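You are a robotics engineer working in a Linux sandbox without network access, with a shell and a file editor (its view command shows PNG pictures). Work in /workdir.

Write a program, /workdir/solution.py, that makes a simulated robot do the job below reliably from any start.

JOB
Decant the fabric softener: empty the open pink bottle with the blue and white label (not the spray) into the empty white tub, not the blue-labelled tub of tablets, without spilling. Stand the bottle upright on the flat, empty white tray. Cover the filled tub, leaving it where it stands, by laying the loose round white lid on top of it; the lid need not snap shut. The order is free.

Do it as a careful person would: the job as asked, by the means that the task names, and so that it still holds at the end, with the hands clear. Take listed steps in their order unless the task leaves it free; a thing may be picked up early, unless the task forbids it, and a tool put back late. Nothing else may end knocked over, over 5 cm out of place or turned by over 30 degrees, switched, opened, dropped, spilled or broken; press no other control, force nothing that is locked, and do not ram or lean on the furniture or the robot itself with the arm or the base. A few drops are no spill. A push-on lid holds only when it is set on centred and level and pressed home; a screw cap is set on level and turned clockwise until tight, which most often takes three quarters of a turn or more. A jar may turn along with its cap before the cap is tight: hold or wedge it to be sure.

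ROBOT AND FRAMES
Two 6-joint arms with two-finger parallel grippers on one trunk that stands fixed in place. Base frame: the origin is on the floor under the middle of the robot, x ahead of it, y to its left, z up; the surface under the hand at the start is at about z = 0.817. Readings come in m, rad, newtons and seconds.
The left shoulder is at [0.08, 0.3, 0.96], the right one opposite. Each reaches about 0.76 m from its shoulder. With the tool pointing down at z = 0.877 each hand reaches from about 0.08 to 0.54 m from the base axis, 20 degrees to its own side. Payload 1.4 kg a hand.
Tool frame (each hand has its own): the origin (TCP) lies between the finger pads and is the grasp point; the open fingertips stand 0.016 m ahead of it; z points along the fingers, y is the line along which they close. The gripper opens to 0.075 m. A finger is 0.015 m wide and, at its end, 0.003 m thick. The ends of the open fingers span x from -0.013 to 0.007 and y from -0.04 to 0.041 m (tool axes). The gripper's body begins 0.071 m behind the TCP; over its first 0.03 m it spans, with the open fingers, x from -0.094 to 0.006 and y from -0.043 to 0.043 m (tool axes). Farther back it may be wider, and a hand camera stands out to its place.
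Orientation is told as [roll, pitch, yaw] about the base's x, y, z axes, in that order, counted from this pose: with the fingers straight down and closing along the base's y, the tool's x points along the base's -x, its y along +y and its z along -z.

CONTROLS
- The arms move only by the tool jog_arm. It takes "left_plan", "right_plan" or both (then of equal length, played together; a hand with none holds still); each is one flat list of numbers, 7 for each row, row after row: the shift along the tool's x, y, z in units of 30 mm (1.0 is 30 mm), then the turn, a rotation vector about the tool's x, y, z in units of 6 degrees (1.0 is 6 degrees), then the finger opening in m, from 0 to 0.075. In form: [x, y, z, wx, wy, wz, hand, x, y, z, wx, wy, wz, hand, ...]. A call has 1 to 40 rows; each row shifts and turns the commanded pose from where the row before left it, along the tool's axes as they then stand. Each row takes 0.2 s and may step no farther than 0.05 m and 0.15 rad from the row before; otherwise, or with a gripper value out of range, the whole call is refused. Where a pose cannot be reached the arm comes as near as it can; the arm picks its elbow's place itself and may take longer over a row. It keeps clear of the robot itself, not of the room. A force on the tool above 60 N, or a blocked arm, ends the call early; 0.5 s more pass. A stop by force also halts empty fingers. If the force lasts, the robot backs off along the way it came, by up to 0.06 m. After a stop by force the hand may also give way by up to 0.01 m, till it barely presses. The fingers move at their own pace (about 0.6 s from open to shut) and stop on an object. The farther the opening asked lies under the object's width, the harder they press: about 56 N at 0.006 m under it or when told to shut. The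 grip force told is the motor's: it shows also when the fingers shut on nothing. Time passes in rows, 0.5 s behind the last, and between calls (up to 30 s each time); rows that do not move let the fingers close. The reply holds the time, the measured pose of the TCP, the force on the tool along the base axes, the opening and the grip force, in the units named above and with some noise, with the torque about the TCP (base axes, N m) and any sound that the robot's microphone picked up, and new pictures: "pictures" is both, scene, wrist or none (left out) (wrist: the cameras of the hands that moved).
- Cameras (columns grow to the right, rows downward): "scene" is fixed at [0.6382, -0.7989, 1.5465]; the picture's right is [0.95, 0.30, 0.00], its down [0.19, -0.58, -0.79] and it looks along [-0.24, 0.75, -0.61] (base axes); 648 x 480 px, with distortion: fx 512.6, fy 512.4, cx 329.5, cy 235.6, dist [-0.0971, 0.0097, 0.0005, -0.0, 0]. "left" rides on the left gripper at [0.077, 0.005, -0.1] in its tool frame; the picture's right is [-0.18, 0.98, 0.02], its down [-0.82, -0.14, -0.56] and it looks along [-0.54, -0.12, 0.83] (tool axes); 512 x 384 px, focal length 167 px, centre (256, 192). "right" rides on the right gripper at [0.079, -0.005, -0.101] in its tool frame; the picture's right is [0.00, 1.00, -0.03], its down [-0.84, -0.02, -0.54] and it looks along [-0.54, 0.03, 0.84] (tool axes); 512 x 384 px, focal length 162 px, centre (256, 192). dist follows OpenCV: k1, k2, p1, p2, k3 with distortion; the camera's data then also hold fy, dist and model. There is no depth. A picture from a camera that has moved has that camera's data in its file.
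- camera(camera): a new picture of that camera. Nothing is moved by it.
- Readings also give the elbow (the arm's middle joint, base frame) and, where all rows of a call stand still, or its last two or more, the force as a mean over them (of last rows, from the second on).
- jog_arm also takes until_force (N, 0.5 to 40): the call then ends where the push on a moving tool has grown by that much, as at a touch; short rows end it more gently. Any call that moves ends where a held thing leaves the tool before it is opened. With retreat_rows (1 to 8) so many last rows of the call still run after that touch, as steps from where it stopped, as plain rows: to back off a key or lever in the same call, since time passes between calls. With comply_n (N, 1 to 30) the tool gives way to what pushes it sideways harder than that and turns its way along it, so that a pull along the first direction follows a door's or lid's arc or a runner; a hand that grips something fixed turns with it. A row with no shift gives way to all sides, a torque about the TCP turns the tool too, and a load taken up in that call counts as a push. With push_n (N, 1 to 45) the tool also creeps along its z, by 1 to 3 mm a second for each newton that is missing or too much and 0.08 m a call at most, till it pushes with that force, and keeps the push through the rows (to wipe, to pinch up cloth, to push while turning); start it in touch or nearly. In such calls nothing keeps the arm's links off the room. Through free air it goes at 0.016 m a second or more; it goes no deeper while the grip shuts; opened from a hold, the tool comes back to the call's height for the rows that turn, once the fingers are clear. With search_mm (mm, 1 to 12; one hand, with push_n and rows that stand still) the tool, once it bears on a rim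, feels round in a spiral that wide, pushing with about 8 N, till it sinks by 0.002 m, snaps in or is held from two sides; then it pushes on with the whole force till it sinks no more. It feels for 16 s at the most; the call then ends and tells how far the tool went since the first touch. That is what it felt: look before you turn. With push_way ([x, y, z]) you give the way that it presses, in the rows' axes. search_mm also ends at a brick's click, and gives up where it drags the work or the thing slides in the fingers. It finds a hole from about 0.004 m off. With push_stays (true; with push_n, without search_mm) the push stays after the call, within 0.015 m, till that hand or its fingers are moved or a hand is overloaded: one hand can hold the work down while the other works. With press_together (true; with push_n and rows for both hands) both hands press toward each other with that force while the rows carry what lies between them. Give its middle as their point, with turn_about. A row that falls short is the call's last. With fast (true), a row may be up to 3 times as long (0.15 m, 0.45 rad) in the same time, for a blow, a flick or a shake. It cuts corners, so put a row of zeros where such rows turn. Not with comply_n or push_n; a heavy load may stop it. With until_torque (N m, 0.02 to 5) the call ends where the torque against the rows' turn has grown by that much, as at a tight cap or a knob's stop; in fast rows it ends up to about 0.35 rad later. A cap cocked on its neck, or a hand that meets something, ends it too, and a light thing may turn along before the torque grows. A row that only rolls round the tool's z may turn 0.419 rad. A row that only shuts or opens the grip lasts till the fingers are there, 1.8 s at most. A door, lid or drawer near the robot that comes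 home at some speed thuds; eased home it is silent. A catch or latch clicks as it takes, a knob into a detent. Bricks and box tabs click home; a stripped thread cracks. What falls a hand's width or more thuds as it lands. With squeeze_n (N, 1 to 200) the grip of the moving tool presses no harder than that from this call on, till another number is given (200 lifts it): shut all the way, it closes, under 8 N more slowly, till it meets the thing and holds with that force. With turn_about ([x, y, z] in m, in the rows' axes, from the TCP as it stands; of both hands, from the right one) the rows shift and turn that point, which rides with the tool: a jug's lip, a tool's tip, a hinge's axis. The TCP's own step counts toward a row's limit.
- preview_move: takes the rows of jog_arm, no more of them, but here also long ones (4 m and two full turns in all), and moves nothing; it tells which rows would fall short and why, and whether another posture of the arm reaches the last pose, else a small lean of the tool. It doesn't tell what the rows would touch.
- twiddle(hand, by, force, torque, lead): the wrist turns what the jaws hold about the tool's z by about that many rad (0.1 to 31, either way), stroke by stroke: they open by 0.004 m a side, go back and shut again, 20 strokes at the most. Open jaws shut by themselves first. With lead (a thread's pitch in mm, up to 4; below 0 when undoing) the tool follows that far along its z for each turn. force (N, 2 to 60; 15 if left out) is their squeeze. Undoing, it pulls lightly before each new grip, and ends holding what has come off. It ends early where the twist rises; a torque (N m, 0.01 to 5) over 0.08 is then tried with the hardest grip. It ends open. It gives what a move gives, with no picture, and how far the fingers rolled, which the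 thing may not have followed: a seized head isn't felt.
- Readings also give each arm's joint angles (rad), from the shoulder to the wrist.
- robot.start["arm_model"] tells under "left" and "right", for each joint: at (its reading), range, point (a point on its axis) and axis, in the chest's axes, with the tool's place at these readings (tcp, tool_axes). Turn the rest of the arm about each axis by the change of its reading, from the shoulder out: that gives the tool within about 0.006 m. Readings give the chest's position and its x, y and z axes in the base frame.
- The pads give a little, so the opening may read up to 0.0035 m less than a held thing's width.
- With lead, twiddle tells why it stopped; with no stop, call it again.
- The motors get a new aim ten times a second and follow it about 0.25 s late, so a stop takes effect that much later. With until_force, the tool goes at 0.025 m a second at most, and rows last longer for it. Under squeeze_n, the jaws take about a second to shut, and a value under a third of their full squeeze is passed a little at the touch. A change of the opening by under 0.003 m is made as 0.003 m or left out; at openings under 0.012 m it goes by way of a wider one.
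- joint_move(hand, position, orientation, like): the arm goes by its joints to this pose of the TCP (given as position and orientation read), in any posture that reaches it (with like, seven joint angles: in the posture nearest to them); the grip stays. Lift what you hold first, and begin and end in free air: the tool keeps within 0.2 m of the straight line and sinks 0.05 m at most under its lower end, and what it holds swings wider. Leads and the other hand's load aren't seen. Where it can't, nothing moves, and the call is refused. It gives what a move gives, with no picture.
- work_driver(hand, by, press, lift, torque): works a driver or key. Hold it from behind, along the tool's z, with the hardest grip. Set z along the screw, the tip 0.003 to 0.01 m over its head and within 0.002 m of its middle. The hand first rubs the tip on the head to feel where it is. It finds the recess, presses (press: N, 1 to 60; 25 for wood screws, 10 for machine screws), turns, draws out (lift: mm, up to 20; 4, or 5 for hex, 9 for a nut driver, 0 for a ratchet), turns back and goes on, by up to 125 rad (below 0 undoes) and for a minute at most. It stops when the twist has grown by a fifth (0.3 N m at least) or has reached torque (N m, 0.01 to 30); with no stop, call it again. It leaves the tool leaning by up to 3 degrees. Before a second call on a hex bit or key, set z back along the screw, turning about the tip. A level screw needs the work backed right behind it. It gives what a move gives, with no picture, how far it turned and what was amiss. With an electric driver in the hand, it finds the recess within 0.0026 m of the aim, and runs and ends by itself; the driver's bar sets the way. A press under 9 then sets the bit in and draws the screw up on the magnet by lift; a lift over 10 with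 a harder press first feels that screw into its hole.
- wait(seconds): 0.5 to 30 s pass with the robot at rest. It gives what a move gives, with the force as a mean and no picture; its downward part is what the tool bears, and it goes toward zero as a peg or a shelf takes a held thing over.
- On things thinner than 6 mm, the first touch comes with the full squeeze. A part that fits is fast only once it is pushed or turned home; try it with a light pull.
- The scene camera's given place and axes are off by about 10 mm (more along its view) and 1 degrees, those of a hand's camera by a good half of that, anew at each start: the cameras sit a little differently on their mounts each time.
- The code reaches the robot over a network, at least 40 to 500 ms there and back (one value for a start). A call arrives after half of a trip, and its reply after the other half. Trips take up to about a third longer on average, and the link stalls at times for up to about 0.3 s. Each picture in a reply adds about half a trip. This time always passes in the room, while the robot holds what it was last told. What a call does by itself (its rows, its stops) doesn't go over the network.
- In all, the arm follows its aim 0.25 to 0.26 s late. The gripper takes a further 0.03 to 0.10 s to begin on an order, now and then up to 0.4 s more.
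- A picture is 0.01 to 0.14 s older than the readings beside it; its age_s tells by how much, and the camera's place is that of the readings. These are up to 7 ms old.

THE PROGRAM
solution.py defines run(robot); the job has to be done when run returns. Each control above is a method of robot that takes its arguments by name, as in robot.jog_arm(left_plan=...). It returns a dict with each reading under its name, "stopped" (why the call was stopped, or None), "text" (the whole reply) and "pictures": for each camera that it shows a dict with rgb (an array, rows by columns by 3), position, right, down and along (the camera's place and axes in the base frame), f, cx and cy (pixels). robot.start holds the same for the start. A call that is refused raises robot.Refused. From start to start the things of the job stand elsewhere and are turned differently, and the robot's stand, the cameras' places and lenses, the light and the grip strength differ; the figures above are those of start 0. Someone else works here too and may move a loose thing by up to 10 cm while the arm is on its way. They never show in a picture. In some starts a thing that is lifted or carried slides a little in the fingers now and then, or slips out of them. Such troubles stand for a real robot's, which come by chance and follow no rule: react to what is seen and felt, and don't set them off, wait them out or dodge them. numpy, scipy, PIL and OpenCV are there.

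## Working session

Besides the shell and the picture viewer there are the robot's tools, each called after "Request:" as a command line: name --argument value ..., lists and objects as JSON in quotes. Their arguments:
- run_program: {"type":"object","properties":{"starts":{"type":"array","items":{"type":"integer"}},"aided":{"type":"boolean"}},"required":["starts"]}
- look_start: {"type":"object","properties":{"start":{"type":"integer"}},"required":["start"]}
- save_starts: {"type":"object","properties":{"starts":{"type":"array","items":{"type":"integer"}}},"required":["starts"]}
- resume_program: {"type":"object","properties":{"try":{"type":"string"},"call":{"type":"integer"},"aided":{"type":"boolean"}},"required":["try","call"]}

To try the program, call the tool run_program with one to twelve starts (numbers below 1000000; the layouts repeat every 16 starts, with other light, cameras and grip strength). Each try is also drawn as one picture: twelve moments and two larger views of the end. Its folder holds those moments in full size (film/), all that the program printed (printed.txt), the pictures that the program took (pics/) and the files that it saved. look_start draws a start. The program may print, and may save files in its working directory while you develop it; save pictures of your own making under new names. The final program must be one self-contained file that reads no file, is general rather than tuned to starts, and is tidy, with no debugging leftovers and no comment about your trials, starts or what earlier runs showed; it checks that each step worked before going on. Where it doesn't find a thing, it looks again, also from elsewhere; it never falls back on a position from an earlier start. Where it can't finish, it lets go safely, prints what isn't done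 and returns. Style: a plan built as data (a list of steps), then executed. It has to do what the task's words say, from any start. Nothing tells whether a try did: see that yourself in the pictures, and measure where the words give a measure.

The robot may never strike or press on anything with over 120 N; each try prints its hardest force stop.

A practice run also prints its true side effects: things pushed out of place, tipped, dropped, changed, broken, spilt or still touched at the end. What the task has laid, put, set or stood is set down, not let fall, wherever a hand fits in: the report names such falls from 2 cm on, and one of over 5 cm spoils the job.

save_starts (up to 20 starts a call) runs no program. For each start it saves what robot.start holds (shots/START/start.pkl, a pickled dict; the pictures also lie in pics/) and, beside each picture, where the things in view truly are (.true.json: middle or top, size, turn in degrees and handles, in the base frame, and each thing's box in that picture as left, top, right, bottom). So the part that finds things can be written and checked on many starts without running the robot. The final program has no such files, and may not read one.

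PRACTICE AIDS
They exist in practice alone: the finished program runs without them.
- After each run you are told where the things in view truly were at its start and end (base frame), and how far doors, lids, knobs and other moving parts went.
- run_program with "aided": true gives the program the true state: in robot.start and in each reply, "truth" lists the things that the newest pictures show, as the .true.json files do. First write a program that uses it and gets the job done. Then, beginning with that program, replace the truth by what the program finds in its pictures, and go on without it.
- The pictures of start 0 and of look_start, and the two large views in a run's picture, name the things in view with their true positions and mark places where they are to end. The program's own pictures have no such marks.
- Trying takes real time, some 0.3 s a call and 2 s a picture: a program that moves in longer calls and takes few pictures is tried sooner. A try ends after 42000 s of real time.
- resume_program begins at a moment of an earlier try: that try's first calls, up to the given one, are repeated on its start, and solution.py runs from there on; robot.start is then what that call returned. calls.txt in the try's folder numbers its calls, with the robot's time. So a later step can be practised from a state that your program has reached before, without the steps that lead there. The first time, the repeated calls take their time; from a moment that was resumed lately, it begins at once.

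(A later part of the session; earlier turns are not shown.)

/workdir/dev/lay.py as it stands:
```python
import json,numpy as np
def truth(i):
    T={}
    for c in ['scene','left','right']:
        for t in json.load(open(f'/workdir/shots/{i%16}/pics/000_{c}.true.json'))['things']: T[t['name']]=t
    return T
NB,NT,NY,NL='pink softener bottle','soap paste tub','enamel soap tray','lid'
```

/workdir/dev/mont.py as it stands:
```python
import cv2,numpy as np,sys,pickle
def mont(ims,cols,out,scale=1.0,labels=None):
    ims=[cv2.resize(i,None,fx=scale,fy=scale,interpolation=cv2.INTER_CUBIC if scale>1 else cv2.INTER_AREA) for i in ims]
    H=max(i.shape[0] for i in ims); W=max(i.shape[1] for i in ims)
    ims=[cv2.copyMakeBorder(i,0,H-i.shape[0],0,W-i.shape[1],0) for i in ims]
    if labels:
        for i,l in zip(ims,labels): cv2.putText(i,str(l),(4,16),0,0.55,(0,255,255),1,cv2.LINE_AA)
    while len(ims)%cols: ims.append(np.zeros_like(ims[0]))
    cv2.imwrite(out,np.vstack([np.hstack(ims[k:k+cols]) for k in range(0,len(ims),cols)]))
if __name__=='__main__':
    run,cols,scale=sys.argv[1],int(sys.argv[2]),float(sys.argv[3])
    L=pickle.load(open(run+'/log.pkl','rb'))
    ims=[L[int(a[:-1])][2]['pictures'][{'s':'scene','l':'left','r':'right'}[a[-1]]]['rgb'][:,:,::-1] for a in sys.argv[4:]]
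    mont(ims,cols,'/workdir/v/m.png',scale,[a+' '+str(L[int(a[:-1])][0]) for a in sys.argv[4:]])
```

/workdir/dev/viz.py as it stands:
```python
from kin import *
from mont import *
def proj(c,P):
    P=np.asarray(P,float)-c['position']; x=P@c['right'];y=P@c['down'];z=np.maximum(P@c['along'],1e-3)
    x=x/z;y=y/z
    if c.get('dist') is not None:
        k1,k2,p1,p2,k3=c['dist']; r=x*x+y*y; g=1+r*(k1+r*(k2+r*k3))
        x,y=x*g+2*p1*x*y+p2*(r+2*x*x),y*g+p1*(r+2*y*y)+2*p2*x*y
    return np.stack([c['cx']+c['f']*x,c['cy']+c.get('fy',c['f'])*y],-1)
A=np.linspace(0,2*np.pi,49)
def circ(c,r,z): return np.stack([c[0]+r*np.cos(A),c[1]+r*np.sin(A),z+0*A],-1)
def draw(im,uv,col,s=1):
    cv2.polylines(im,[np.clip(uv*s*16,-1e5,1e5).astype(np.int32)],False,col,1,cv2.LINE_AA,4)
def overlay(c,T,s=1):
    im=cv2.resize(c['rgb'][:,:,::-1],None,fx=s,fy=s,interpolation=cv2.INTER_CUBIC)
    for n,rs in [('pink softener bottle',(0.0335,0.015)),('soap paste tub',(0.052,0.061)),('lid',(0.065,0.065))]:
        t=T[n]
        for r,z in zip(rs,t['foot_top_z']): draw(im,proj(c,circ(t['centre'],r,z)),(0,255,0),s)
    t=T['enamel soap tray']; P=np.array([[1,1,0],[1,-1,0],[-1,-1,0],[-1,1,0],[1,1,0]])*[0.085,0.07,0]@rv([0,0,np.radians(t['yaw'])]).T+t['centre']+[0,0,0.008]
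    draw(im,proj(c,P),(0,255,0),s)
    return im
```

Request:
run_program --starts '[1,2,3,4,5,6,7,8,9,10,11,14]' --aided true

```text
start 1: the program ran to its end; ended at 37 s after 15 calls; force stops 0; side effects: none; picture: runs/007_start1/film.png
truly, at the start (base frame, m): pink softener bottle middle [0.556, 0.148, 0.904], turned 100.0 degrees; soap paste tub middle [0.628, -0.097, 0.859], turned -146.0 degrees; enamel soap tray middle [0.648, 0.295, 0.818], turned 155.0 degrees; lid middle [0.516, -0.284, 0.815], turned 177.0 degrees; jaw of peg tray one middle [0.812, 0.247, 0.819], turned to -0.0 degrees (shut 0.0, open 17.0); red clothes peg middle [0.82, 0.244, 0.819], turned -97.0 degrees; jaw of peg tray two middle [0.806, 0.157, 0.819], turned to -0.0 degrees (shut 0.0, open 17.0); scrub brush middle [0.823, -0.18, 0.829], turned -89.0 degrees; beige clothes peg middle [0.815, 0.154, 0.819], turned -91.0 degrees
truly, at the end (base frame, m): pink softener bottle middle [0.556, 0.148, 0.904], turned 100.0 degrees; soap paste tub middle [0.628, -0.097, 0.859], turned -146.0 degrees; enamel soap tray middle [0.648, 0.295, 0.818], turned 155.0 degrees; lid middle [0.516, -0.284, 0.815], turned 177.0 degrees; scrub brush middle [0.823, -0.18, 0.829], turned -89.0 degrees; blue soap bar middle [0.835, 0.011, 0.825], turned -86.0 degrees; yellow sponge middle [0.906, -0.006, 0.824]; jaw of peg tray two middle [0.806, 0.157, 0.819], turned to -0.0 degrees (shut 0.0, open 17.0); beige clothes peg middle [0.815, 0.154, 0.819], turned -91.0 degrees; jaw of peg tray four middle [0.836, 0.155, 0.819], turned to -0.0 degrees (shut 0.0, open 17.0); yellow clothes peg middle [0.845, 0.152, 0.819], turned -95.0 degrees; jaw of peg tray six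 middle [0.866, 0.153, 0.819], turned to -0.0 degrees (shut 0.0, open 17.0); beige clothes peg middle [0.875, 0.151, 0.819], turned -92.0 degrees; jaw of peg tray eight middle [0.896, 0.152, 0.819], turned to -0.0 degrees (shut 0.0, open 17.0); peg tray middle [0.858, 0.197, 0.828], turned -93.0 degrees; yellow clothes peg middle [0.905, 0.149, 0.819], turned -96.0 degrees
truly, parts that move: jaw of peg tray one turns from 0 (shut) to 17 (open) degrees: -0 at the start, -0 to -0 on the way, -0 at the end; jaw of peg tray two turns from 0 (shut) to 17 (open) degrees: -0 at the start, -0 to -0 on the way, -0 at the end; jaw of peg tray four turns from 0 (shut) to 17 (open) degrees: -0 at the start, -0 to -0 on the way, -0 at the end; jaw of peg tray three turns from 0 (shut) to 17 (open) degrees: -0 at the start, -0 to -0 on the way, -0 at the end; jaw of peg tray six turns from 0 (shut) to 17 (open) degrees: -0 at the start, -0 to -0 on the way, -0 at the end; jaw of peg tray five turns from 0 (shut) to 17 (open) degrees: -0 at the start, -0 to -0 on the way, -0 at the end; right counter door turns from 0 (shut) to 105 (open) degrees: 0 at the start, 0 to 0 on the way, 0 at the end; jaw of peg tray eight turns from 0 (shut) to 17 (open) degrees: -0 at the start, -0 to -0 on the way, -0 at the end

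start 2: the program ran to its end; ended at 36 s after 15 calls; force stops 0; side effects: none; picture: runs/007_start2/film.png
truly, at the start (base frame, m): pink softener bottle middle [0.675, 0.109, 0.921], turned 180.0 degrees; soap paste tub middle [0.634, -0.05, 0.875], turned -138.0 degrees; enamel soap tray middle [0.556, 0.273, 0.835], turned -169.0 degrees; lid middle [0.48, -0.302, 0.831], turned 176.0 degrees; scrub brush middle [0.728, -0.17, 0.846], turned -58.0 degrees; jaw of peg tray one middle [0.785, 0.224, 0.836], turned to -0.0 degrees (shut 0.0, open 17.0); red clothes peg middle [0.794, 0.221, 0.836], turned -98.0 degrees; jaw of peg tray two middle [0.778, 0.134, 0.836], turned to -0.0 degrees (shut 0.0, open 17.0); beige clothes peg middle [0.787, 0.132, 0.836], turned -93.0 degrees; jaw of peg tray three middle [0.815, 0.222, 0.836], turned to -0.0 degrees (shut 0.0, open 17.0); green clothes peg middle [0.823, 0.219, 0.836], turned -95.0 degrees; jaw of peg tray four middle [0.808, 0.132, 0.836], turned to -0.0 degrees (shut 0.0, open 17.0)
truly, at the end (base frame, m): pink softener bottle middle [0.675, 0.109, 0.921], turned 180.0 degrees; soap paste tub middle [0.634, -0.05, 0.875], turned -138.0 degrees; enamel soap tray middle [0.556, 0.273, 0.835], turned -169.0 degrees; lid middle [0.48, -0.302, 0.831], turned 176.0 degrees; scrub brush middle [0.728, -0.17, 0.846], turned -58.0 degrees; blue soap bar middle [0.783, -0.031, 0.842], turned -88.0 degrees; jaw of peg tray two middle [0.778, 0.134, 0.836], turned to -0.0 degrees (shut 0.0, open 17.0); beige clothes peg middle [0.787, 0.132, 0.836], turned -93.0 degrees; yellow sponge middle [0.875, -0.03, 0.841]; jaw of peg tray four middle [0.808, 0.132, 0.836], turned to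 -0.0 degrees (shut 0.0, open 17.0); yellow clothes peg middle [0.817, 0.129, 0.836], turned -97.0 degrees; jaw of peg tray six middle [0.838, 0.13, 0.836], turned to -0.0 degrees (shut 0.0, open 17.0); beige clothes peg middle [0.847, 0.127, 0.836], turned -94.0 degrees; peg tray middle [0.83, 0.174, 0.844], turned -94.0 degrees; jaw of peg tray eight middle [0.868, 0.128, 0.836], turned to -0.0 degrees (shut 0.0, open 17.0); jaw of peg tray one middle [0.785, 0.224, 0.836], turned to -0.0 degrees (shut 0.0, open 17.0)
truly, parts that move: jaw of peg tray one turns from 0 (shut) to 17 (open) degrees: -0 at the start, -0 to -0 on the way, -0 at the end; jaw of peg tray two turns from 0 (shut) to 17 (open) degrees: -0 at the start, -0 to -0 on the way, -0 at the end; jaw of peg tray three turns from 0 (shut) to 17 (open) degrees: -0 at the start, -0 to -0 on the way, -0 at the end; jaw of peg tray four turns from 0 (shut) to 17 (open) degrees: -0 at the start, -0 to -0 on the way, -0 at the end; jaw of peg tray six turns from 0 (shut) to 17 (open) degrees: -0 at the start, -0 to -0 on the way, -0 at the end; right counter door turns from 0 (shut) to 105 (open) degrees: 0 at the start, 0 to 0 on the way, 0 at the end; jaw of peg tray eight turns from 0 (shut) to 17 (open) degrees: -0 at the start, -0 to -0 on the way, -0 at the end

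start 3: the program ran to its end; ended at 42 s after 15 calls; force stops 0; side effects: none; picture: runs/007_start3/film.png
truly, at the start (base frame, m): pink softener bottle middle [0.552, 0.135, 0.915], turned -122.0 degrees; soap paste tub middle [0.544, -0.01, 0.869], turned 29.0 degrees; enamel soap tray middle [0.525, 0.335, 0.829], turned 25.0 degrees; lid middle [0.529, -0.213, 0.825], turned -173.0 degrees; jaw of peg tray one middle [0.727, 0.361, 0.83], turned to -0.0 degrees (shut 0.0, open 17.0); jaw of peg tray two middle [0.739, 0.271, 0.83], turned to -0.0 degrees (shut 0.0, open 17.0); red clothes peg middle [0.737, 0.359, 0.83], turned -86.0 degrees; beige clothes peg middle [0.749, 0.271, 0.83], turned -81.0 degrees; jaw of peg tray three middle [0.757, 0.364, 0.83], turned to -0.0 degrees (shut 0.0, open 17.0); jaw of peg tray four middle [0.768, 0.275, 0.83], turned to -0.0 degrees (shut 0.0, open 17.0); green clothes peg middle [0.767, 0.363, 0.83], turned -82.0 degrees; yellow clothes peg middle [0.778, 0.274, 0.83], turned -84.0 degrees; peg tray middle [0.783, 0.32, 0.838], turned -83.0 degrees; jaw of peg tray five middle [0.788, 0.367, 0.83], turned to -0.0 degrees (shut 0.0, open 17.0); blue soap bar middle [0.759, 0.129, 0.836], turned -81.0 degrees; jaw of peg tray six middle [0.798, 0.278, 0.83], turned to -0.0 degrees (shut 0.0, open 17.0)
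truly, at the end (base frame, m): pink softener bottle middle [0.552, 0.135, 0.915], turned -122.0 degrees; soap paste tub middle [0.544, -0.01, 0.869], turned 29.0 degrees; enamel soap tray middle [0.525, 0.335, 0.829], turned 25.0 degrees; lid middle [0.529, -0.213, 0.825], turned -173.0 degrees; blue soap bar middle [0.759, 0.129, 0.836], turned -81.0 degrees; scrub brush middle [0.828, -0.006, 0.84], turned -143.0 degrees; jaw of peg tray two middle [0.739, 0.271, 0.83], turned to -0.0 degrees (shut 0.0, open 17.0); beige clothes peg middle [0.749, 0.271, 0.83], turned -81.0 degrees; yellow sponge middle [0.866, 0.128, 0.835]; jaw of peg tray four middle [0.768, 0.275, 0.83], turned to -0.0 degrees (shut 0.0, open 17.0)
truly, parts that move: jaw of peg tray one turns from 0 (shut) to 17 (open) degrees: -0 at the start, -0 to -0 on the way, -0 at the end; jaw of peg tray two turns from 0 (shut) to 17 (open) degrees: -0 at the start, -0 to -0 on the way, -0 at the end; jaw of peg tray three turns from 0 (shut) to 17 (open) degrees: -0 at the start, -0 to -0 on the way, -0 at the end; jaw of peg tray four turns from 0 (shut) to 17 (open) degrees: -0 at the start, -0 to -0 on the way, -0 at the end; jaw of peg tray five turns from 0 (shut) to 17 (open) degrees: -0 at the start, -0 to -0 on the way, -0 at the end; jaw of peg tray six turns from 0 (shut) to 17 (open) degrees: -0 at the start, -0 to -0 on the way, -0 at the end; right counter door turns from 0 (shut) to 105 (open) degrees: 0 at the start, 0 to 0 on the way, 0 at the end

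start 4: the program ran to its end; ended at 36 s after 15 calls; force stops 0; side effects: none; picture: runs/007_start4/film.png
truly, at the start (base frame, m): pink softener bottle middle [0.662, 0.149, 0.917], turned 107.0 degrees; soap paste tub middle [0.533, -0.047, 0.872], turned -165.0 degrees; enamel soap tray middle [0.538, 0.395, 0.831], turned -57.0 degrees; lid middle [0.525, -0.258, 0.828], turned -175.0 degrees; jaw of peg tray one middle [0.74, 0.31, 0.832], turned to -0.0 degrees (shut 0.0, open 17.0); red clothes peg middle [0.75, 0.309, 0.832], turned -87.0 degrees; jaw of peg tray two middle [0.748, 0.22, 0.832], turned to -0.0 degrees (shut 0.0, open 17.0); beige clothes peg middle [0.757, 0.22, 0.832], turned -82.0 degrees; jaw of peg tray three middle [0.771, 0.313, 0.832], turned to -0.0 degrees (shut 0.0, open 17.0); green clothes peg middle [0.78, 0.312, 0.832], turned -84.0 degrees; jaw of peg tray four middle [0.779, 0.223, 0.832], turned to -0.0 degrees (shut 0.0, open 17.0); yellow clothes peg middle [0.788, 0.222, 0.832], turned -86.0 degrees; peg tray middle [0.794, 0.268, 0.84], turned -85.0 degrees; jaw of peg tray five middle [0.801, 0.315, 0.832], turned to -0.0 degrees (shut 0.0, open 17.0); red clothes peg middle [0.81, 0.315, 0.832], turned -81.0 degrees; jaw of peg tray six middle [0.808, 0.226, 0.832], turned to -0.0 degrees (shut 0.0, open 17.0)
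truly, at the end (base frame, m): pink softener bottle middle [0.662, 0.149, 0.917], turned 107.0 degrees; soap paste tub middle [0.533, -0.047, 0.872], turned -165.0 degrees; enamel soap tray middle [0.538, 0.395, 0.831], turned -57.0 degrees; lid middle [0.525, -0.258, 0.828], turned -175.0 degrees; scrub brush middle [0.758, -0.065, 0.842], turned -89.0 degrees; blue soap bar middle [0.8, 0.081, 0.838], turned -85.0 degrees; jaw of peg tray two middle [0.748, 0.22, 0.832], turned to -0.0 degrees (shut 0.0, open 17.0); beige clothes peg middle [0.757, 0.22, 0.832], turned -82.0 degrees
truly, parts that move: jaw of peg tray one turns from 0 (shut) to 17 (open) degrees: -0 at the start, -0 to -0 on the way, -0 at the end; jaw of peg tray two turns from 0 (shut) to 17 (open) degrees: -0 at the start, -0 to -0 on the way, -0 at the end; jaw of peg tray three turns from 0 (shut) to 17 (open) degrees: -0 at the start, -0 to -0 on the way, -0 at the end; jaw of peg tray four turns from 0 (shut) to 17 (open) degrees: -0 at the start, -0 to -0 on the way, -0 at the end; jaw of peg tray five turns from 0 (shut) to 17 (open) degrees: -0 at the start, -0 to -0 on the way, -0 at the end; jaw of peg tray six turns from 0 (shut) to 17 (open) degrees: -0 at the start, -0 to -0 on the way, -0 at the end

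start 5: the program ran to its end; ended at 39 s after 15 calls; force stops 0; side effects: none; picture: runs/007_start5/film.png
truly, at the start (base frame, m): pink softener bottle middle [0.57, 0.011, 0.915], turned -156.0 degrees; soap paste tub middle [0.595, -0.219, 0.87], turned 153.0 degrees; enamel soap tray middle [0.607, 0.207, 0.829], turned -20.0 degrees; lid middle [0.464, -0.379, 0.826], turned 176.0 degrees; scrub brush middle [0.744, -0.251, 0.84], turned -63.0 degrees; jaw of peg tray one middle [0.766, 0.149, 0.831], turned to -0.0 degrees (shut 0.0, open 17.0); red clothes peg middle [0.775, 0.146, 0.831], turned -97.0 degrees; tablet drawer middle [0.686, 0.472, 0.651], slid to 0.0 (shut 0.0, open 0.368); jaw of peg tray three middle [0.796, 0.147, 0.831], turned to -0.0 degrees (shut 0.0, open 17.0); jaw of peg tray two middle [0.759, 0.059, 0.831], turned to -0.0 degrees (shut 0.0, open 17.0); green clothes peg middle [0.805, 0.144, 0.831], turned -94.0 degrees; beige clothes peg middle [0.769, 0.056, 0.831], turned -92.0 degrees; blue soap bar middle [0.781, -0.082, 0.836], turned -101.0 degrees
truly, at the end (base frame, m): pink softener bottle middle [0.57, 0.011, 0.915], turned -156.0 degrees; soap paste tub middle [0.595, -0.219, 0.87], turned 153.0 degrees; enamel soap tray middle [0.607, 0.207, 0.829], turned -20.0 degrees; lid middle [0.464, -0.379, 0.826], turned 176.0 degrees; scrub brush middle [0.744, -0.251, 0.84], turned -63.0 degrees; blue soap bar middle [0.781, -0.082, 0.836], turned -101.0 degrees; yellow sponge middle [0.858, -0.105, 0.835]; jaw of peg tray two middle [0.759, 0.059, 0.831], turned to -0.0 degrees (shut 0.0, open 17.0); beige clothes peg middle [0.769, 0.056, 0.831], turned -92.0 degrees; jaw of peg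 tray four middle [0.79, 0.057, 0.831], turned to -0.0 degrees (shut 0.0, open 17.0); yellow clothes peg middle [0.799, 0.054, 0.831], turned -96.0 degrees; jaw of peg tray six middle [0.819, 0.055, 0.831], turned to -0.0 degrees (shut 0.0, open 17.0); beige clothes peg middle [0.829, 0.052, 0.831], turned -93.0 degrees; jaw of peg tray eight middle [0.85, 0.053, 0.831], turned to -0.0 degrees (shut 0.0, open 17.0); peg tray middle [0.812, 0.098, 0.839], turned -94.0 degrees; yellow clothes peg middle [0.859, 0.05, 0.831], turned -97.0 degrees
truly, parts that move: jaw of peg tray one turns from 0 (shut) to 17 (open) degrees: -0 at the start, -0 to -0 on the way, -0 at the end; tablet drawer slides from 0 (shut) to 368 (open) mm: 0 at the start, 0 to 0 on the way, 0 at the end; jaw of peg tray three turns from 0 (shut) to 17 (open) degrees: -0 at the start, -0 to -0 on the way, -0 at the end; jaw of peg tray two turns from 0 (shut) to 17 (open) degrees: -0 at the start, -0 to -0 on the way, -0 at the end; jaw of peg tray four turns from 0 (shut) to 17 (open) degrees: -0 at the start, -0 to -0 on the way, -0 at the end; jaw of peg tray five turns from 0 (shut) to 17 (open) degrees: -0 at the start, -0 to -0 on the way, -0 at the end; jaw of peg tray six turns from 0 (shut) to 17 (open) degrees: -0 at the start, -0 to -0 on the way, -0 at the end; right counter door turns from 0 (shut) to 105 (open) degrees: 0 at the start, 0 to 0 on the way, 0 at the end

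start 6: the program ran to its end; ended at 41 s after 15 calls; force stops 0; side effects: none; picture: runs/007_start6/film.png
truly, at the start (base frame, m): pink softener bottle middle [0.656, 0.155, 0.908], turned -89.0 degrees; soap paste tub middle [0.573, -0.022, 0.862], turned 163.0 degrees; enamel soap tray middle [0.552, 0.406, 0.822], turned -172.0 degrees; lid middle [0.515, -0.263, 0.818], turned -175.0 degrees; jaw of peg tray one middle [0.735, 0.304, 0.823], turned to -0.0 degrees (shut 0.0, open 17.0); red clothes peg middle [0.744, 0.303, 0.823], turned -89.0 degrees; jaw of peg tray two middle [0.742, 0.214, 0.823], turned to -0.0 degrees (shut 0.0, open 17.0); beige clothes peg middle [0.751, 0.213, 0.823], turned -84.0 degrees; jaw of peg tray three middle [0.764, 0.307, 0.823], turned to -0.0 degrees (shut 0.0, open 17.0); green clothes peg middle [0.774, 0.305, 0.823], turned -86.0 degrees; jaw of peg tray four middle [0.772, 0.217, 0.823], turned to -0.0 degrees (shut 0.0, open 17.0); peg tray middle [0.787, 0.261, 0.831], turned -85.0 degrees; yellow clothes peg middle [0.781, 0.215, 0.823], turned -88.0 degrees; jaw of peg tray five middle [0.794, 0.309, 0.823], turned to -0.0 degrees (shut 0.0, open 17.0); red clothes peg middle [0.804, 0.308, 0.823], turned -83.0 degrees; jaw of peg tray six middle [0.802, 0.219, 0.823], turned to -0.0 degrees (shut 0.0, open 17.0)
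truly, at the end (base frame, m): pink softener bottle middle [0.656, 0.155, 0.908], turned -89.0 degrees; soap paste tub middle [0.573, -0.022, 0.862], turned 163.0 degrees; enamel soap tray middle [0.552, 0.406, 0.822], turned -172.0 degrees; lid middle [0.515, -0.263, 0.818], turned -175.0 degrees; scrub brush middle [0.782, -0.125, 0.833], turned -43.0 degrees; blue soap bar middle [0.774, 0.068, 0.829], turned -102.0 degrees; jaw of peg tray two middle [0.742, 0.214, 0.823], turned to -0.0 degrees (shut 0.0, open 17.0); beige clothes peg middle [0.751, 0.213, 0.823], turned -84.0 degrees; jaw of peg tray four middle [0.772, 0.217, 0.823], turned to -0.0 degrees (shut 0.0, open 17.0); yellow sponge middle [0.863, 0.067, 0.828]; yellow clothes peg middle [0.781, 0.215, 0.823], turned -88.0 degrees; jaw of peg tray six middle [0.802, 0.219, 0.823], turned to -0.0 degrees (shut 0.0, open 17.0); beige clothes peg middle [0.811, 0.218, 0.823], turned -85.0 degrees; peg tray middle [0.787, 0.261, 0.831], turned -85.0 degrees; jaw of peg tray one middle [0.735, 0.304, 0.823], turned to -0.0 degrees (shut 0.0, open 17.0)
truly, parts that move: jaw of peg tray one turns from 0 (shut) to 17 (open) degrees: -0 at the start, -0 to -0 on the way, -0 at the end; jaw of peg tray two turns from 0 (shut) to 17 (open) degrees: -0 at the start, -0 to -0 on the way, -0 at the end; jaw of peg tray three turns from 0 (shut) to 17 (open) degrees: -0 at the start, -0 to -0 on the way, -0 at the end; jaw of peg tray four turns from 0 (shut) to 17 (open) degrees: -0 at the start, -0 to -0 on the way, -0 at the end; jaw of peg tray five turns from 0 (shut) to 17 (open) degrees: -0 at the start, -0 to -0 on the way, -0 at the end; jaw of peg tray six turns from 0 (shut) to 17 (open) degrees: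 -0 at the start, -0 to -0 on the way, -0 at the end

start 7: the program ran to its end; ended at 41 s after 15 calls; force stops 0; side effects: none; picture: runs/007_start7/film.png
truly, at the start (base frame, m): pink softener bottle middle [0.509, 0.081, 0.908], turned -67.0 degrees; soap paste tub middle [0.573, -0.097, 0.862], turned 92.0 degrees; enamel soap tray middle [0.54, 0.242, 0.822], turned -161.0 degrees; lid middle [0.523, -0.269, 0.819], turned -176.0 degrees; jaw of peg tray one middle [0.753, 0.293, 0.823], turned to -0.0 degrees (shut 0.0, open 17.0); red clothes peg middle [0.763, 0.291, 0.823], turned -90.0 degrees; jaw of peg tray two middle [0.759, 0.203, 0.823], turned to -0.0 degrees (shut 0.0, open 17.0); beige clothes peg middle [0.768, 0.202, 0.823], turned -85.0 degrees; jaw of peg tray three middle [0.783, 0.295, 0.823], turned to -0.0 degrees (shut 0.0, open 17.0); green clothes peg middle [0.792, 0.294, 0.823], turned -87.0 degrees; jaw of peg tray four middle [0.789, 0.205, 0.823], turned to -0.0 degrees (shut 0.0, open 17.0); blue soap bar middle [0.736, 0.065, 0.829], turned -93.0 degrees; peg tray middle [0.805, 0.249, 0.831], turned -86.0 degrees; yellow clothes peg middle [0.798, 0.203, 0.823], turned -89.0 degrees; jaw of peg tray five middle [0.813, 0.297, 0.823], turned to -0.0 degrees (shut 0.0, open 17.0); red clothes peg middle [0.822, 0.296, 0.823], turned -84.0 degrees
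truly, at the end (base frame, m): pink softener bottle middle [0.509, 0.081, 0.908], turned -67.0 degrees; soap paste tub middle [0.573, -0.097, 0.862], turned 92.0 degrees; enamel soap tray middle [0.54, 0.242, 0.822], turned -161.0 degrees; lid middle [0.523, -0.269, 0.819], turned -176.0 degrees; blue soap bar middle [0.736, 0.065, 0.829], turned -93.0 degrees; scrub brush middle [0.823, -0.118, 0.833], turned -70.0 degrees; yellow sponge middle [0.877, 0.053, 0.828]; jaw of peg tray two middle [0.759, 0.203, 0.823], turned to -0.0 degrees (shut 0.0, open 17.0); beige clothes peg middle [0.768, 0.202, 0.823], turned -85.0 degrees; jaw of peg tray four middle [0.789, 0.205, 0.823], turned to -0.0 degrees (shut 0.0, open 17.0); yellow clothes peg middle [0.798, 0.203, 0.823], turned -89.0 degrees
truly, parts that move: jaw of peg tray one turns from 0 (shut) to 17 (open) degrees: -0 at the start, -0 to -0 on the way, -0 at the end; jaw of peg tray two turns from 0 (shut) to 17 (open) degrees: -0 at the start, -0 to -0 on the way, -0 at the end; jaw of peg tray three turns from 0 (shut) to 17 (open) degrees: -0 at the start, -0 to -0 on the way, -0 at the end; jaw of peg tray four turns from 0 (shut) to 17 (open) degrees: -0 at the start, -0 to -0 on the way, -0 at the end; jaw of peg tray five turns from 0 (shut) to 17 (open) degrees: -0 at the start, -0 to -0 on the way, -0 at the end; jaw of peg tray six turns from 0 (shut) to 17 (open) degrees: -0 at the start, -0 to -0 on the way, -0 at the end; right counter door turns from 0 (shut) to 105 (open) degrees: 0 at the start, 0 to 0 on the way, 0 at the end

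start 8: the program ran to its end; ended at 40 s after 15 calls; force stops 0; side effects: none; picture: runs/007_start8/film.png
truly, at the start (base frame, m): pink softener bottle middle [0.495, 0.091, 0.923], turned 168.0 degrees; soap paste tub middle [0.516, -0.044, 0.878], turned 0.0 degrees; enamel soap tray middle [0.554, 0.287, 0.837], turned 137.0 degrees; lid middle [0.478, -0.287, 0.834], turned 176.0 degrees; jaw of peg tray one middle [0.777, 0.242, 0.838], turned to -0.0 degrees (shut 0.0, open 17.0); scrub brush middle [0.757, -0.158, 0.848], turned -141.0 degrees; red clothes peg middle [0.786, 0.239, 0.838], turned -96.0 degrees; jaw of peg tray two middle [0.771, 0.152, 0.838], turned to -0.0 degrees (shut 0.0, open 17.0); beige clothes peg middle [0.78, 0.15, 0.838], turned -91.0 degrees; jaw of peg tray three middle [0.806, 0.24, 0.838], turned to -0.0 degrees (shut 0.0, open 17.0); green clothes peg middle [0.815, 0.238, 0.838], turned -92.0 degrees; jaw of peg tray four middle [0.801, 0.15, 0.838], turned to -0.0 degrees (shut 0.0, open 17.0); wad of soap ends middle [0.779, -0.508, 0.851], turned -94.0 degrees; peg tray middle [0.822, 0.192, 0.846], turned -94.0 degrees; yellow clothes peg middle [0.81, 0.147, 0.838], turned -96.0 degrees
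truly, at the end (base frame, m): pink softener bottle middle [0.495, 0.091, 0.923], turned 168.0 degrees; soap paste tub middle [0.516, -0.044, 0.878], turned 0.0 degrees; enamel soap tray middle [0.554, 0.287, 0.837], turned 137.0 degrees; lid middle [0.478, -0.287, 0.834], turned 176.0 degrees; scrub brush middle [0.757, -0.158, 0.848], turned -141.0 degrees; blue soap bar middle [0.784, 0.019, 0.844], turned -91.0 degrees; jaw of peg tray two middle [0.771, 0.152, 0.838], turned to -0.0 degrees (shut 0.0, open 17.0); beige clothes peg middle [0.78, 0.15, 0.838], turned -91.0 degrees; jaw of peg tray four middle [0.801, 0.15, 0.838], turned to -0.0 degrees (shut 0.0, open 17.0); yellow clothes peg middle [0.81, 0.147, 0.838], turned -96.0 degrees; yellow sponge middle [0.87, -0.011, 0.843]
truly, parts that move: jaw of peg tray one turns from 0 (shut) to 17 (open) degrees: -0 at the start, -0 to -0 on the way, -0 at the end; jaw of peg tray two turns from 0 (shut) to 17 (open) degrees: -0 at the start, -0 to -0 on the way, -0 at the end; jaw of peg tray three turns from 0 (shut) to 17 (open) degrees: -0 at the start, -0 to -0 on the way, -0 at the end; jaw of peg tray four turns from 0 (shut) to 17 (open) degrees: -0 at the start, -0 to -0 on the way, -0 at the end; jaw of peg tray six turns from 0 (shut) to 17 (open) degrees: -0 at the start, -0 to -0 on the way, -0 at the end; jaw of peg tray five turns from 0 (shut) to 17 (open) degrees: -0 at the start, -0 to -0 on the way, -0 at the end; right counter door turns from 0 (shut) to 105 (open) degrees: 0 at the start, 0 to 0 on the way, 0 at the end

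start 9: the program ran to its end; ended at 43 s after 15 calls; force stops 0; side effects: none; picture: runs/007_start9/film.png
truly, at the start (base frame, m): pink softener bottle middle [0.546, 0.134, 0.914], turned 166.0 degrees; soap paste tub middle [0.563, -0.004, 0.869], turned -1.0 degrees; enamel soap tray middle [0.542, 0.263, 0.828], turned -180.0 degrees; lid middle [0.512, -0.272, 0.825], turned -178.0 degrees; jaw of peg tray one middle [0.757, 0.283, 0.829], turned to -0.0 degrees (shut 0.0, open 17.0); scrub brush middle [0.717, -0.11, 0.839], turned -52.0 degrees; jaw of peg tray two middle [0.76, 0.193, 0.829], turned to -0.0 degrees (shut 0.0, open 17.0); beige clothes peg middle [0.769, 0.192, 0.829], turned -86.0 degrees; jaw of peg tray four middle [0.792, 0.195, 0.829], turned to -0.0 degrees (shut 0.0, open 17.0); peg tray middle [0.809, 0.238, 0.838], turned -88.0 degrees; blue soap bar middle [0.745, 0.051, 0.835], turned -34.0 degrees
truly, at the end (base frame, m): pink softener bottle middle [0.546, 0.134, 0.914], turned 166.0 degrees; soap paste tub middle [0.563, -0.004, 0.869], turned -1.0 degrees; enamel soap tray middle [0.542, 0.263, 0.828], turned -180.0 degrees; lid middle [0.512, -0.272, 0.825], turned -178.0 degrees; scrub brush middle [0.717, -0.11, 0.839], turned -52.0 degrees; blue soap bar middle [0.745, 0.051, 0.835], turned -34.0 degrees; jaw of peg tray two middle [0.76, 0.193, 0.829], turned to -0.0 degrees (shut 0.0, open 17.0); beige clothes peg middle [0.769, 0.192, 0.829], turned -86.0 degrees; jaw of peg tray four middle [0.792, 0.195, 0.829], turned to -0.0 degrees (shut 0.0, open 17.0); yellow sponge middle [0.876, 0.04, 0.834]; jaw of peg tray one middle [0.757, 0.283, 0.829], turned to -0.0 degrees (shut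 0.0, open 17.0); peg tray middle [0.809, 0.238, 0.838], turned -88.0 degrees
truly, parts that move: jaw of peg tray one turns from 0 (shut) to 17 (open) degrees: -0 at the start, -0 to -0 on the way, -0 at the end; jaw of peg tray two turns from 0 (shut) to 17 (open) degrees: -0 at the start, -0 to -0 on the way, -0 at the end; jaw of peg tray four turns from 0 (shut) to 17 (open) degrees: -0 at the start, -0 to -0 on the way, -0 at the end; jaw of peg tray three turns from 0 (shut) to 17 (open) degrees: -0 at the start, -0 to -0 on the way, -0 at the end; jaw of peg tray six turns from 0 (shut) to 17 (open) degrees: -0 at the start, -0 to -0 on the way, -0 at the end; jaw of peg tray five turns from 0 (shut) to 17 (open) degrees: -0 at the start, -0 to -0 on the way, -0 at the end; jaw of peg tray seven turns from 0 (shut) to 17 (open) degrees: -0 at the start, -0 to -0 on the way, -0 at the end; right counter door turns from 0 (shut) to 105 (open) degrees: 0 at the start, 0 to 0 on the way, 0 at the end

start 10: the program ran to its end; ended at 37 s after 15 calls; force stops 0; side effects: none; picture: runs/007_start10/film.png
truly, at the start (base frame, m): pink softener bottle middle [0.702, -0.044, 0.917], turned -87.0 degrees; soap paste tub middle [0.589, -0.207, 0.872], turned -170.0 degrees; enamel soap tray middle [0.659, 0.175, 0.831], turned -11.0 degrees; lid middle [0.494, -0.386, 0.828], turned 174.0 degrees; scrub brush middle [0.771, -0.307, 0.842], turned -72.0 degrees; tablet drawer middle [0.741, 0.458, 0.652], slid to 0.0 (shut 0.0, open 0.368); blue soap bar middle [0.802, -0.109, 0.838], turned -81.0 degrees
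truly, at the end (base frame, m): pink softener bottle middle [0.702, -0.044, 0.917], turned -87.0 degrees; soap paste tub middle [0.589, -0.207, 0.872], turned -170.0 degrees; enamel soap tray middle [0.659, 0.175, 0.831], turned -11.0 degrees; lid middle [0.494, -0.386, 0.828], turned 174.0 degrees; scrub brush middle [0.771, -0.307, 0.842], turned -72.0 degrees; blue soap bar middle [0.802, -0.109, 0.838], turned -81.0 degrees; jaw of peg tray two middle [0.803, 0.043, 0.832], turned to -0.0 degrees (shut 0.0, open 17.0); yellow sponge middle [0.896, -0.124, 0.837]; beige clothes peg middle [0.812, 0.04, 0.832], turned -94.0 degrees; jaw of peg tray four middle [0.833, 0.04, 0.832], turned to -0.0 degrees (shut 0.0, open 17.0); yellow clothes peg middle [0.842, 0.037, 0.832], turned -98.0 degrees; jaw of peg tray six middle [0.862, 0.037, 0.832], turned to -0.0 degrees (shut 0.0, open 17.0); beige clothes peg middle [0.871, 0.034, 0.832], turned -95.0 degrees
truly, parts that move: tablet drawer slides from 0 (shut) to 368 (open) mm: 0 at the start, 0 to 0 on the way, 0 at the end; jaw of peg tray one turns from 0 (shut) to 17 (open) degrees: -0 at the start, -0 to -0 on the way, -0 at the end; jaw of peg tray two turns from 0 (shut) to 17 (open) degrees: -0 at the start, -0 to -0 on the way, -0 at the end; jaw of peg tray four turns from 0 (shut) to 17 (open) degrees: -0 at the start, -0 to -0 on the way, -0 at the end; jaw of peg tray six turns from 0 (shut) to 17 (open) degrees: -0 at the start, -0 to -0 on the way, -0 at the end; jaw of peg tray three turns from 0 (shut) to 17 (open) degrees: -0 at the start, -0 to -0 on the way, -0 at the end; right counter door turns from 0 (shut) to 105 (open) degrees: 0 at the start, 0 to 0 on the way, 0 at the end

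start 11: the program ran to its end; ended at 38 s after 15 calls; force stops 0; side effects: none; picture: runs/007_start11/film.png
truly, at the start (base frame, m): pink softener bottle middle [0.703, 0.053, 0.923], turned -71.0 degrees; soap paste tub middle [0.596, -0.123, 0.877], turned -9.0 degrees; enamel soap tray middle [0.591, 0.259, 0.837], turned -116.0 degrees; lid middle [0.517, -0.278, 0.833], turned 178.0 degrees; jaw of peg tray one middle [0.799, 0.261, 0.838], turned to -0.0 degrees (shut 0.0, open 17.0); red clothes peg middle [0.809, 0.258, 0.838], turned -95.0 degrees; jaw of peg tray two middle [0.796, 0.17, 0.838], turned to -0.0 degrees (shut 0.0, open 17.0); beige clothes peg middle [0.806, 0.168, 0.838], turned -90.0 degrees; jaw of peg tray three middle [0.829, 0.26, 0.838], turned to -0.0 degrees (shut 0.0, open 17.0); green clothes peg middle [0.839, 0.257, 0.838], turned -92.0 degrees
truly, at the end (base frame, m): pink softener bottle middle [0.703, 0.053, 0.923], turned -71.0 degrees; soap paste tub middle [0.596, -0.123, 0.877], turned -9.0 degrees; enamel soap tray middle [0.591, 0.259, 0.837], turned -116.0 degrees; lid middle [0.517, -0.278, 0.833], turned 178.0 degrees; scrub brush middle [0.84, -0.154, 0.848], turned -147.0 degrees; blue soap bar middle [0.801, 0.033, 0.844], turned -82.0 degrees; yellow sponge middle [0.9, 0.01, 0.843]; jaw of peg tray two middle [0.796, 0.17, 0.838], turned to -0.0 degrees (shut 0.0, open 17.0); beige clothes peg middle [0.806, 0.168, 0.838], turned -90.0 degrees
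truly, parts that move: jaw of peg tray one turns from 0 (shut) to 17 (open) degrees: -0 at the start, -0 to -0 on the way, -0 at the end; jaw of peg tray two turns from 0 (shut) to 17 (open) degrees: -0 at the start, -0 to -0 on the way, -0 at the end; jaw of peg tray three turns from 0 (shut) to 17 (open) degrees: -0 at the start, -0 to -0 on the way, -0 at the end; jaw of peg tray four turns from 0 (shut) to 17 (open) degrees: -0 at the start, -0 to -0 on the way, -0 at the end; jaw of peg tray six turns from 0 (shut) to 17 (open) degrees: -0 at the start, -0 to -0 on the way, -0 at the end; jaw of peg tray eight turns from 0 (shut) to 17 (open) degrees: -0 at the start, -0 to -0 on the way, -0 at the end

start 14: the program ran to its end; ended at 36 s after 15 calls; force stops 0; side effects: none; picture: runs/007_start14/film.png
truly, at the start (base frame, m): pink softener bottle middle [0.592, 0.048, 0.923], turned 49.0 degrees; soap paste tub middle [0.549, -0.187, 0.877], turned -5.0 degrees; enamel soap tray middle [0.653, 0.21, 0.837], turned 9.0 degrees; lid middle [0.496, -0.363, 0.834], turned 175.0 degrees; scrub brush middle [0.738, -0.22, 0.848], turned -153.0 degrees; blue soap bar middle [0.736, -0.053, 0.844], turned -123.0 degrees; jaw of peg tray one middle [0.811, 0.157, 0.838], turned to -0.0 degrees (shut 0.0, open 17.0); red clothes peg middle [0.82, 0.154, 0.838], turned -99.0 degrees; tablet drawer middle [0.739, 0.482, 0.658], slid to 0.0 (shut 0.0, open 0.368)
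truly, at the end (base frame, m): pink softener bottle middle [0.592, 0.048, 0.923], turned 49.0 degrees; soap paste tub middle [0.549, -0.187, 0.877], turned -5.0 degrees; enamel soap tray middle [0.653, 0.21, 0.837], turned 9.0 degrees; lid middle [0.496, -0.363, 0.834], turned 175.0 degrees; scrub brush middle [0.738, -0.22, 0.848], turned -153.0 degrees; blue soap bar middle [0.736, -0.053, 0.844], turned -123.0 degrees; jaw of peg tray two middle [0.802, 0.067, 0.838], turned to -0.0 degrees (shut 0.0, open 17.0); beige clothes peg middle [0.812, 0.065, 0.838], turned -94.0 degrees; yellow sponge middle [0.897, -0.099, 0.843]; jaw of peg tray four middle [0.832, 0.065, 0.838], turned to -0.0 degrees (shut 0.0, open 17.0)
truly, parts that move: jaw of peg tray one turns from 0 (shut) to 17 (open) degrees: -0 at the start, -0 to -0 on the way, -0 at the end; tablet drawer slides from 0 (shut) to 368 (open) mm: 0 at the start, 0 to 0 on the way, 0 at the end; jaw of peg tray two turns from 0 (shut) to 17 (open) degrees: -0 at the start, -0 to -0 on the way, -0 at the end; jaw of peg tray four turns from 0 (shut) to 17 (open) degrees: -0 at the start, -0 to -0 on the way, -0 at the end; jaw of peg tray three turns from 0 (shut) to 17 (open) degrees: -0 at the start, -0 to -0 on the way, -0 at the end; jaw of peg tray six turns from 0 (shut) to 17 (open) degrees: -0 at the start, -0 to -0 on the way, -0 at the end; right counter door turns from 0 (shut) to 105 (open) degrees: 0 at the start, 0 to 0 on the way, 0 at the end
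```

```bash
cd /workdir
python3 -c "
import pickle
L=pickle.load(open('runs/007_start9/log.pkl','rb')); print([(i,l[0],list(l[2]['pictures'])) for i,l in enumerate(L)])"; python3 dev/mont.py runs/007_start9 3 0.95 1l 3l 5l 9r 11r 15r
```

```text
[(0, 'start', ['scene', 'right', 'left']), (1, 'park', ['left']), (2, 'park', ['scene', 'right']), (3, 'survey', ['left']), (4, 'jog_arm', []), (5, 'bottle', ['scene', 'left']), (6, 'bottle', ['scene', 'left']), (7, 'jog_arm', []), (8, 'park', []), (9, 'survey', ['right']), (10, 'jog_arm', []), (11, 'lidtop', ['scene', 'right']), (12, 'lidnear', ['right']), (13, 'lidpre', ['scene', 'right']), (14, 'jog_arm', []), (15, 'tub', ['scene', 'right'])]
```

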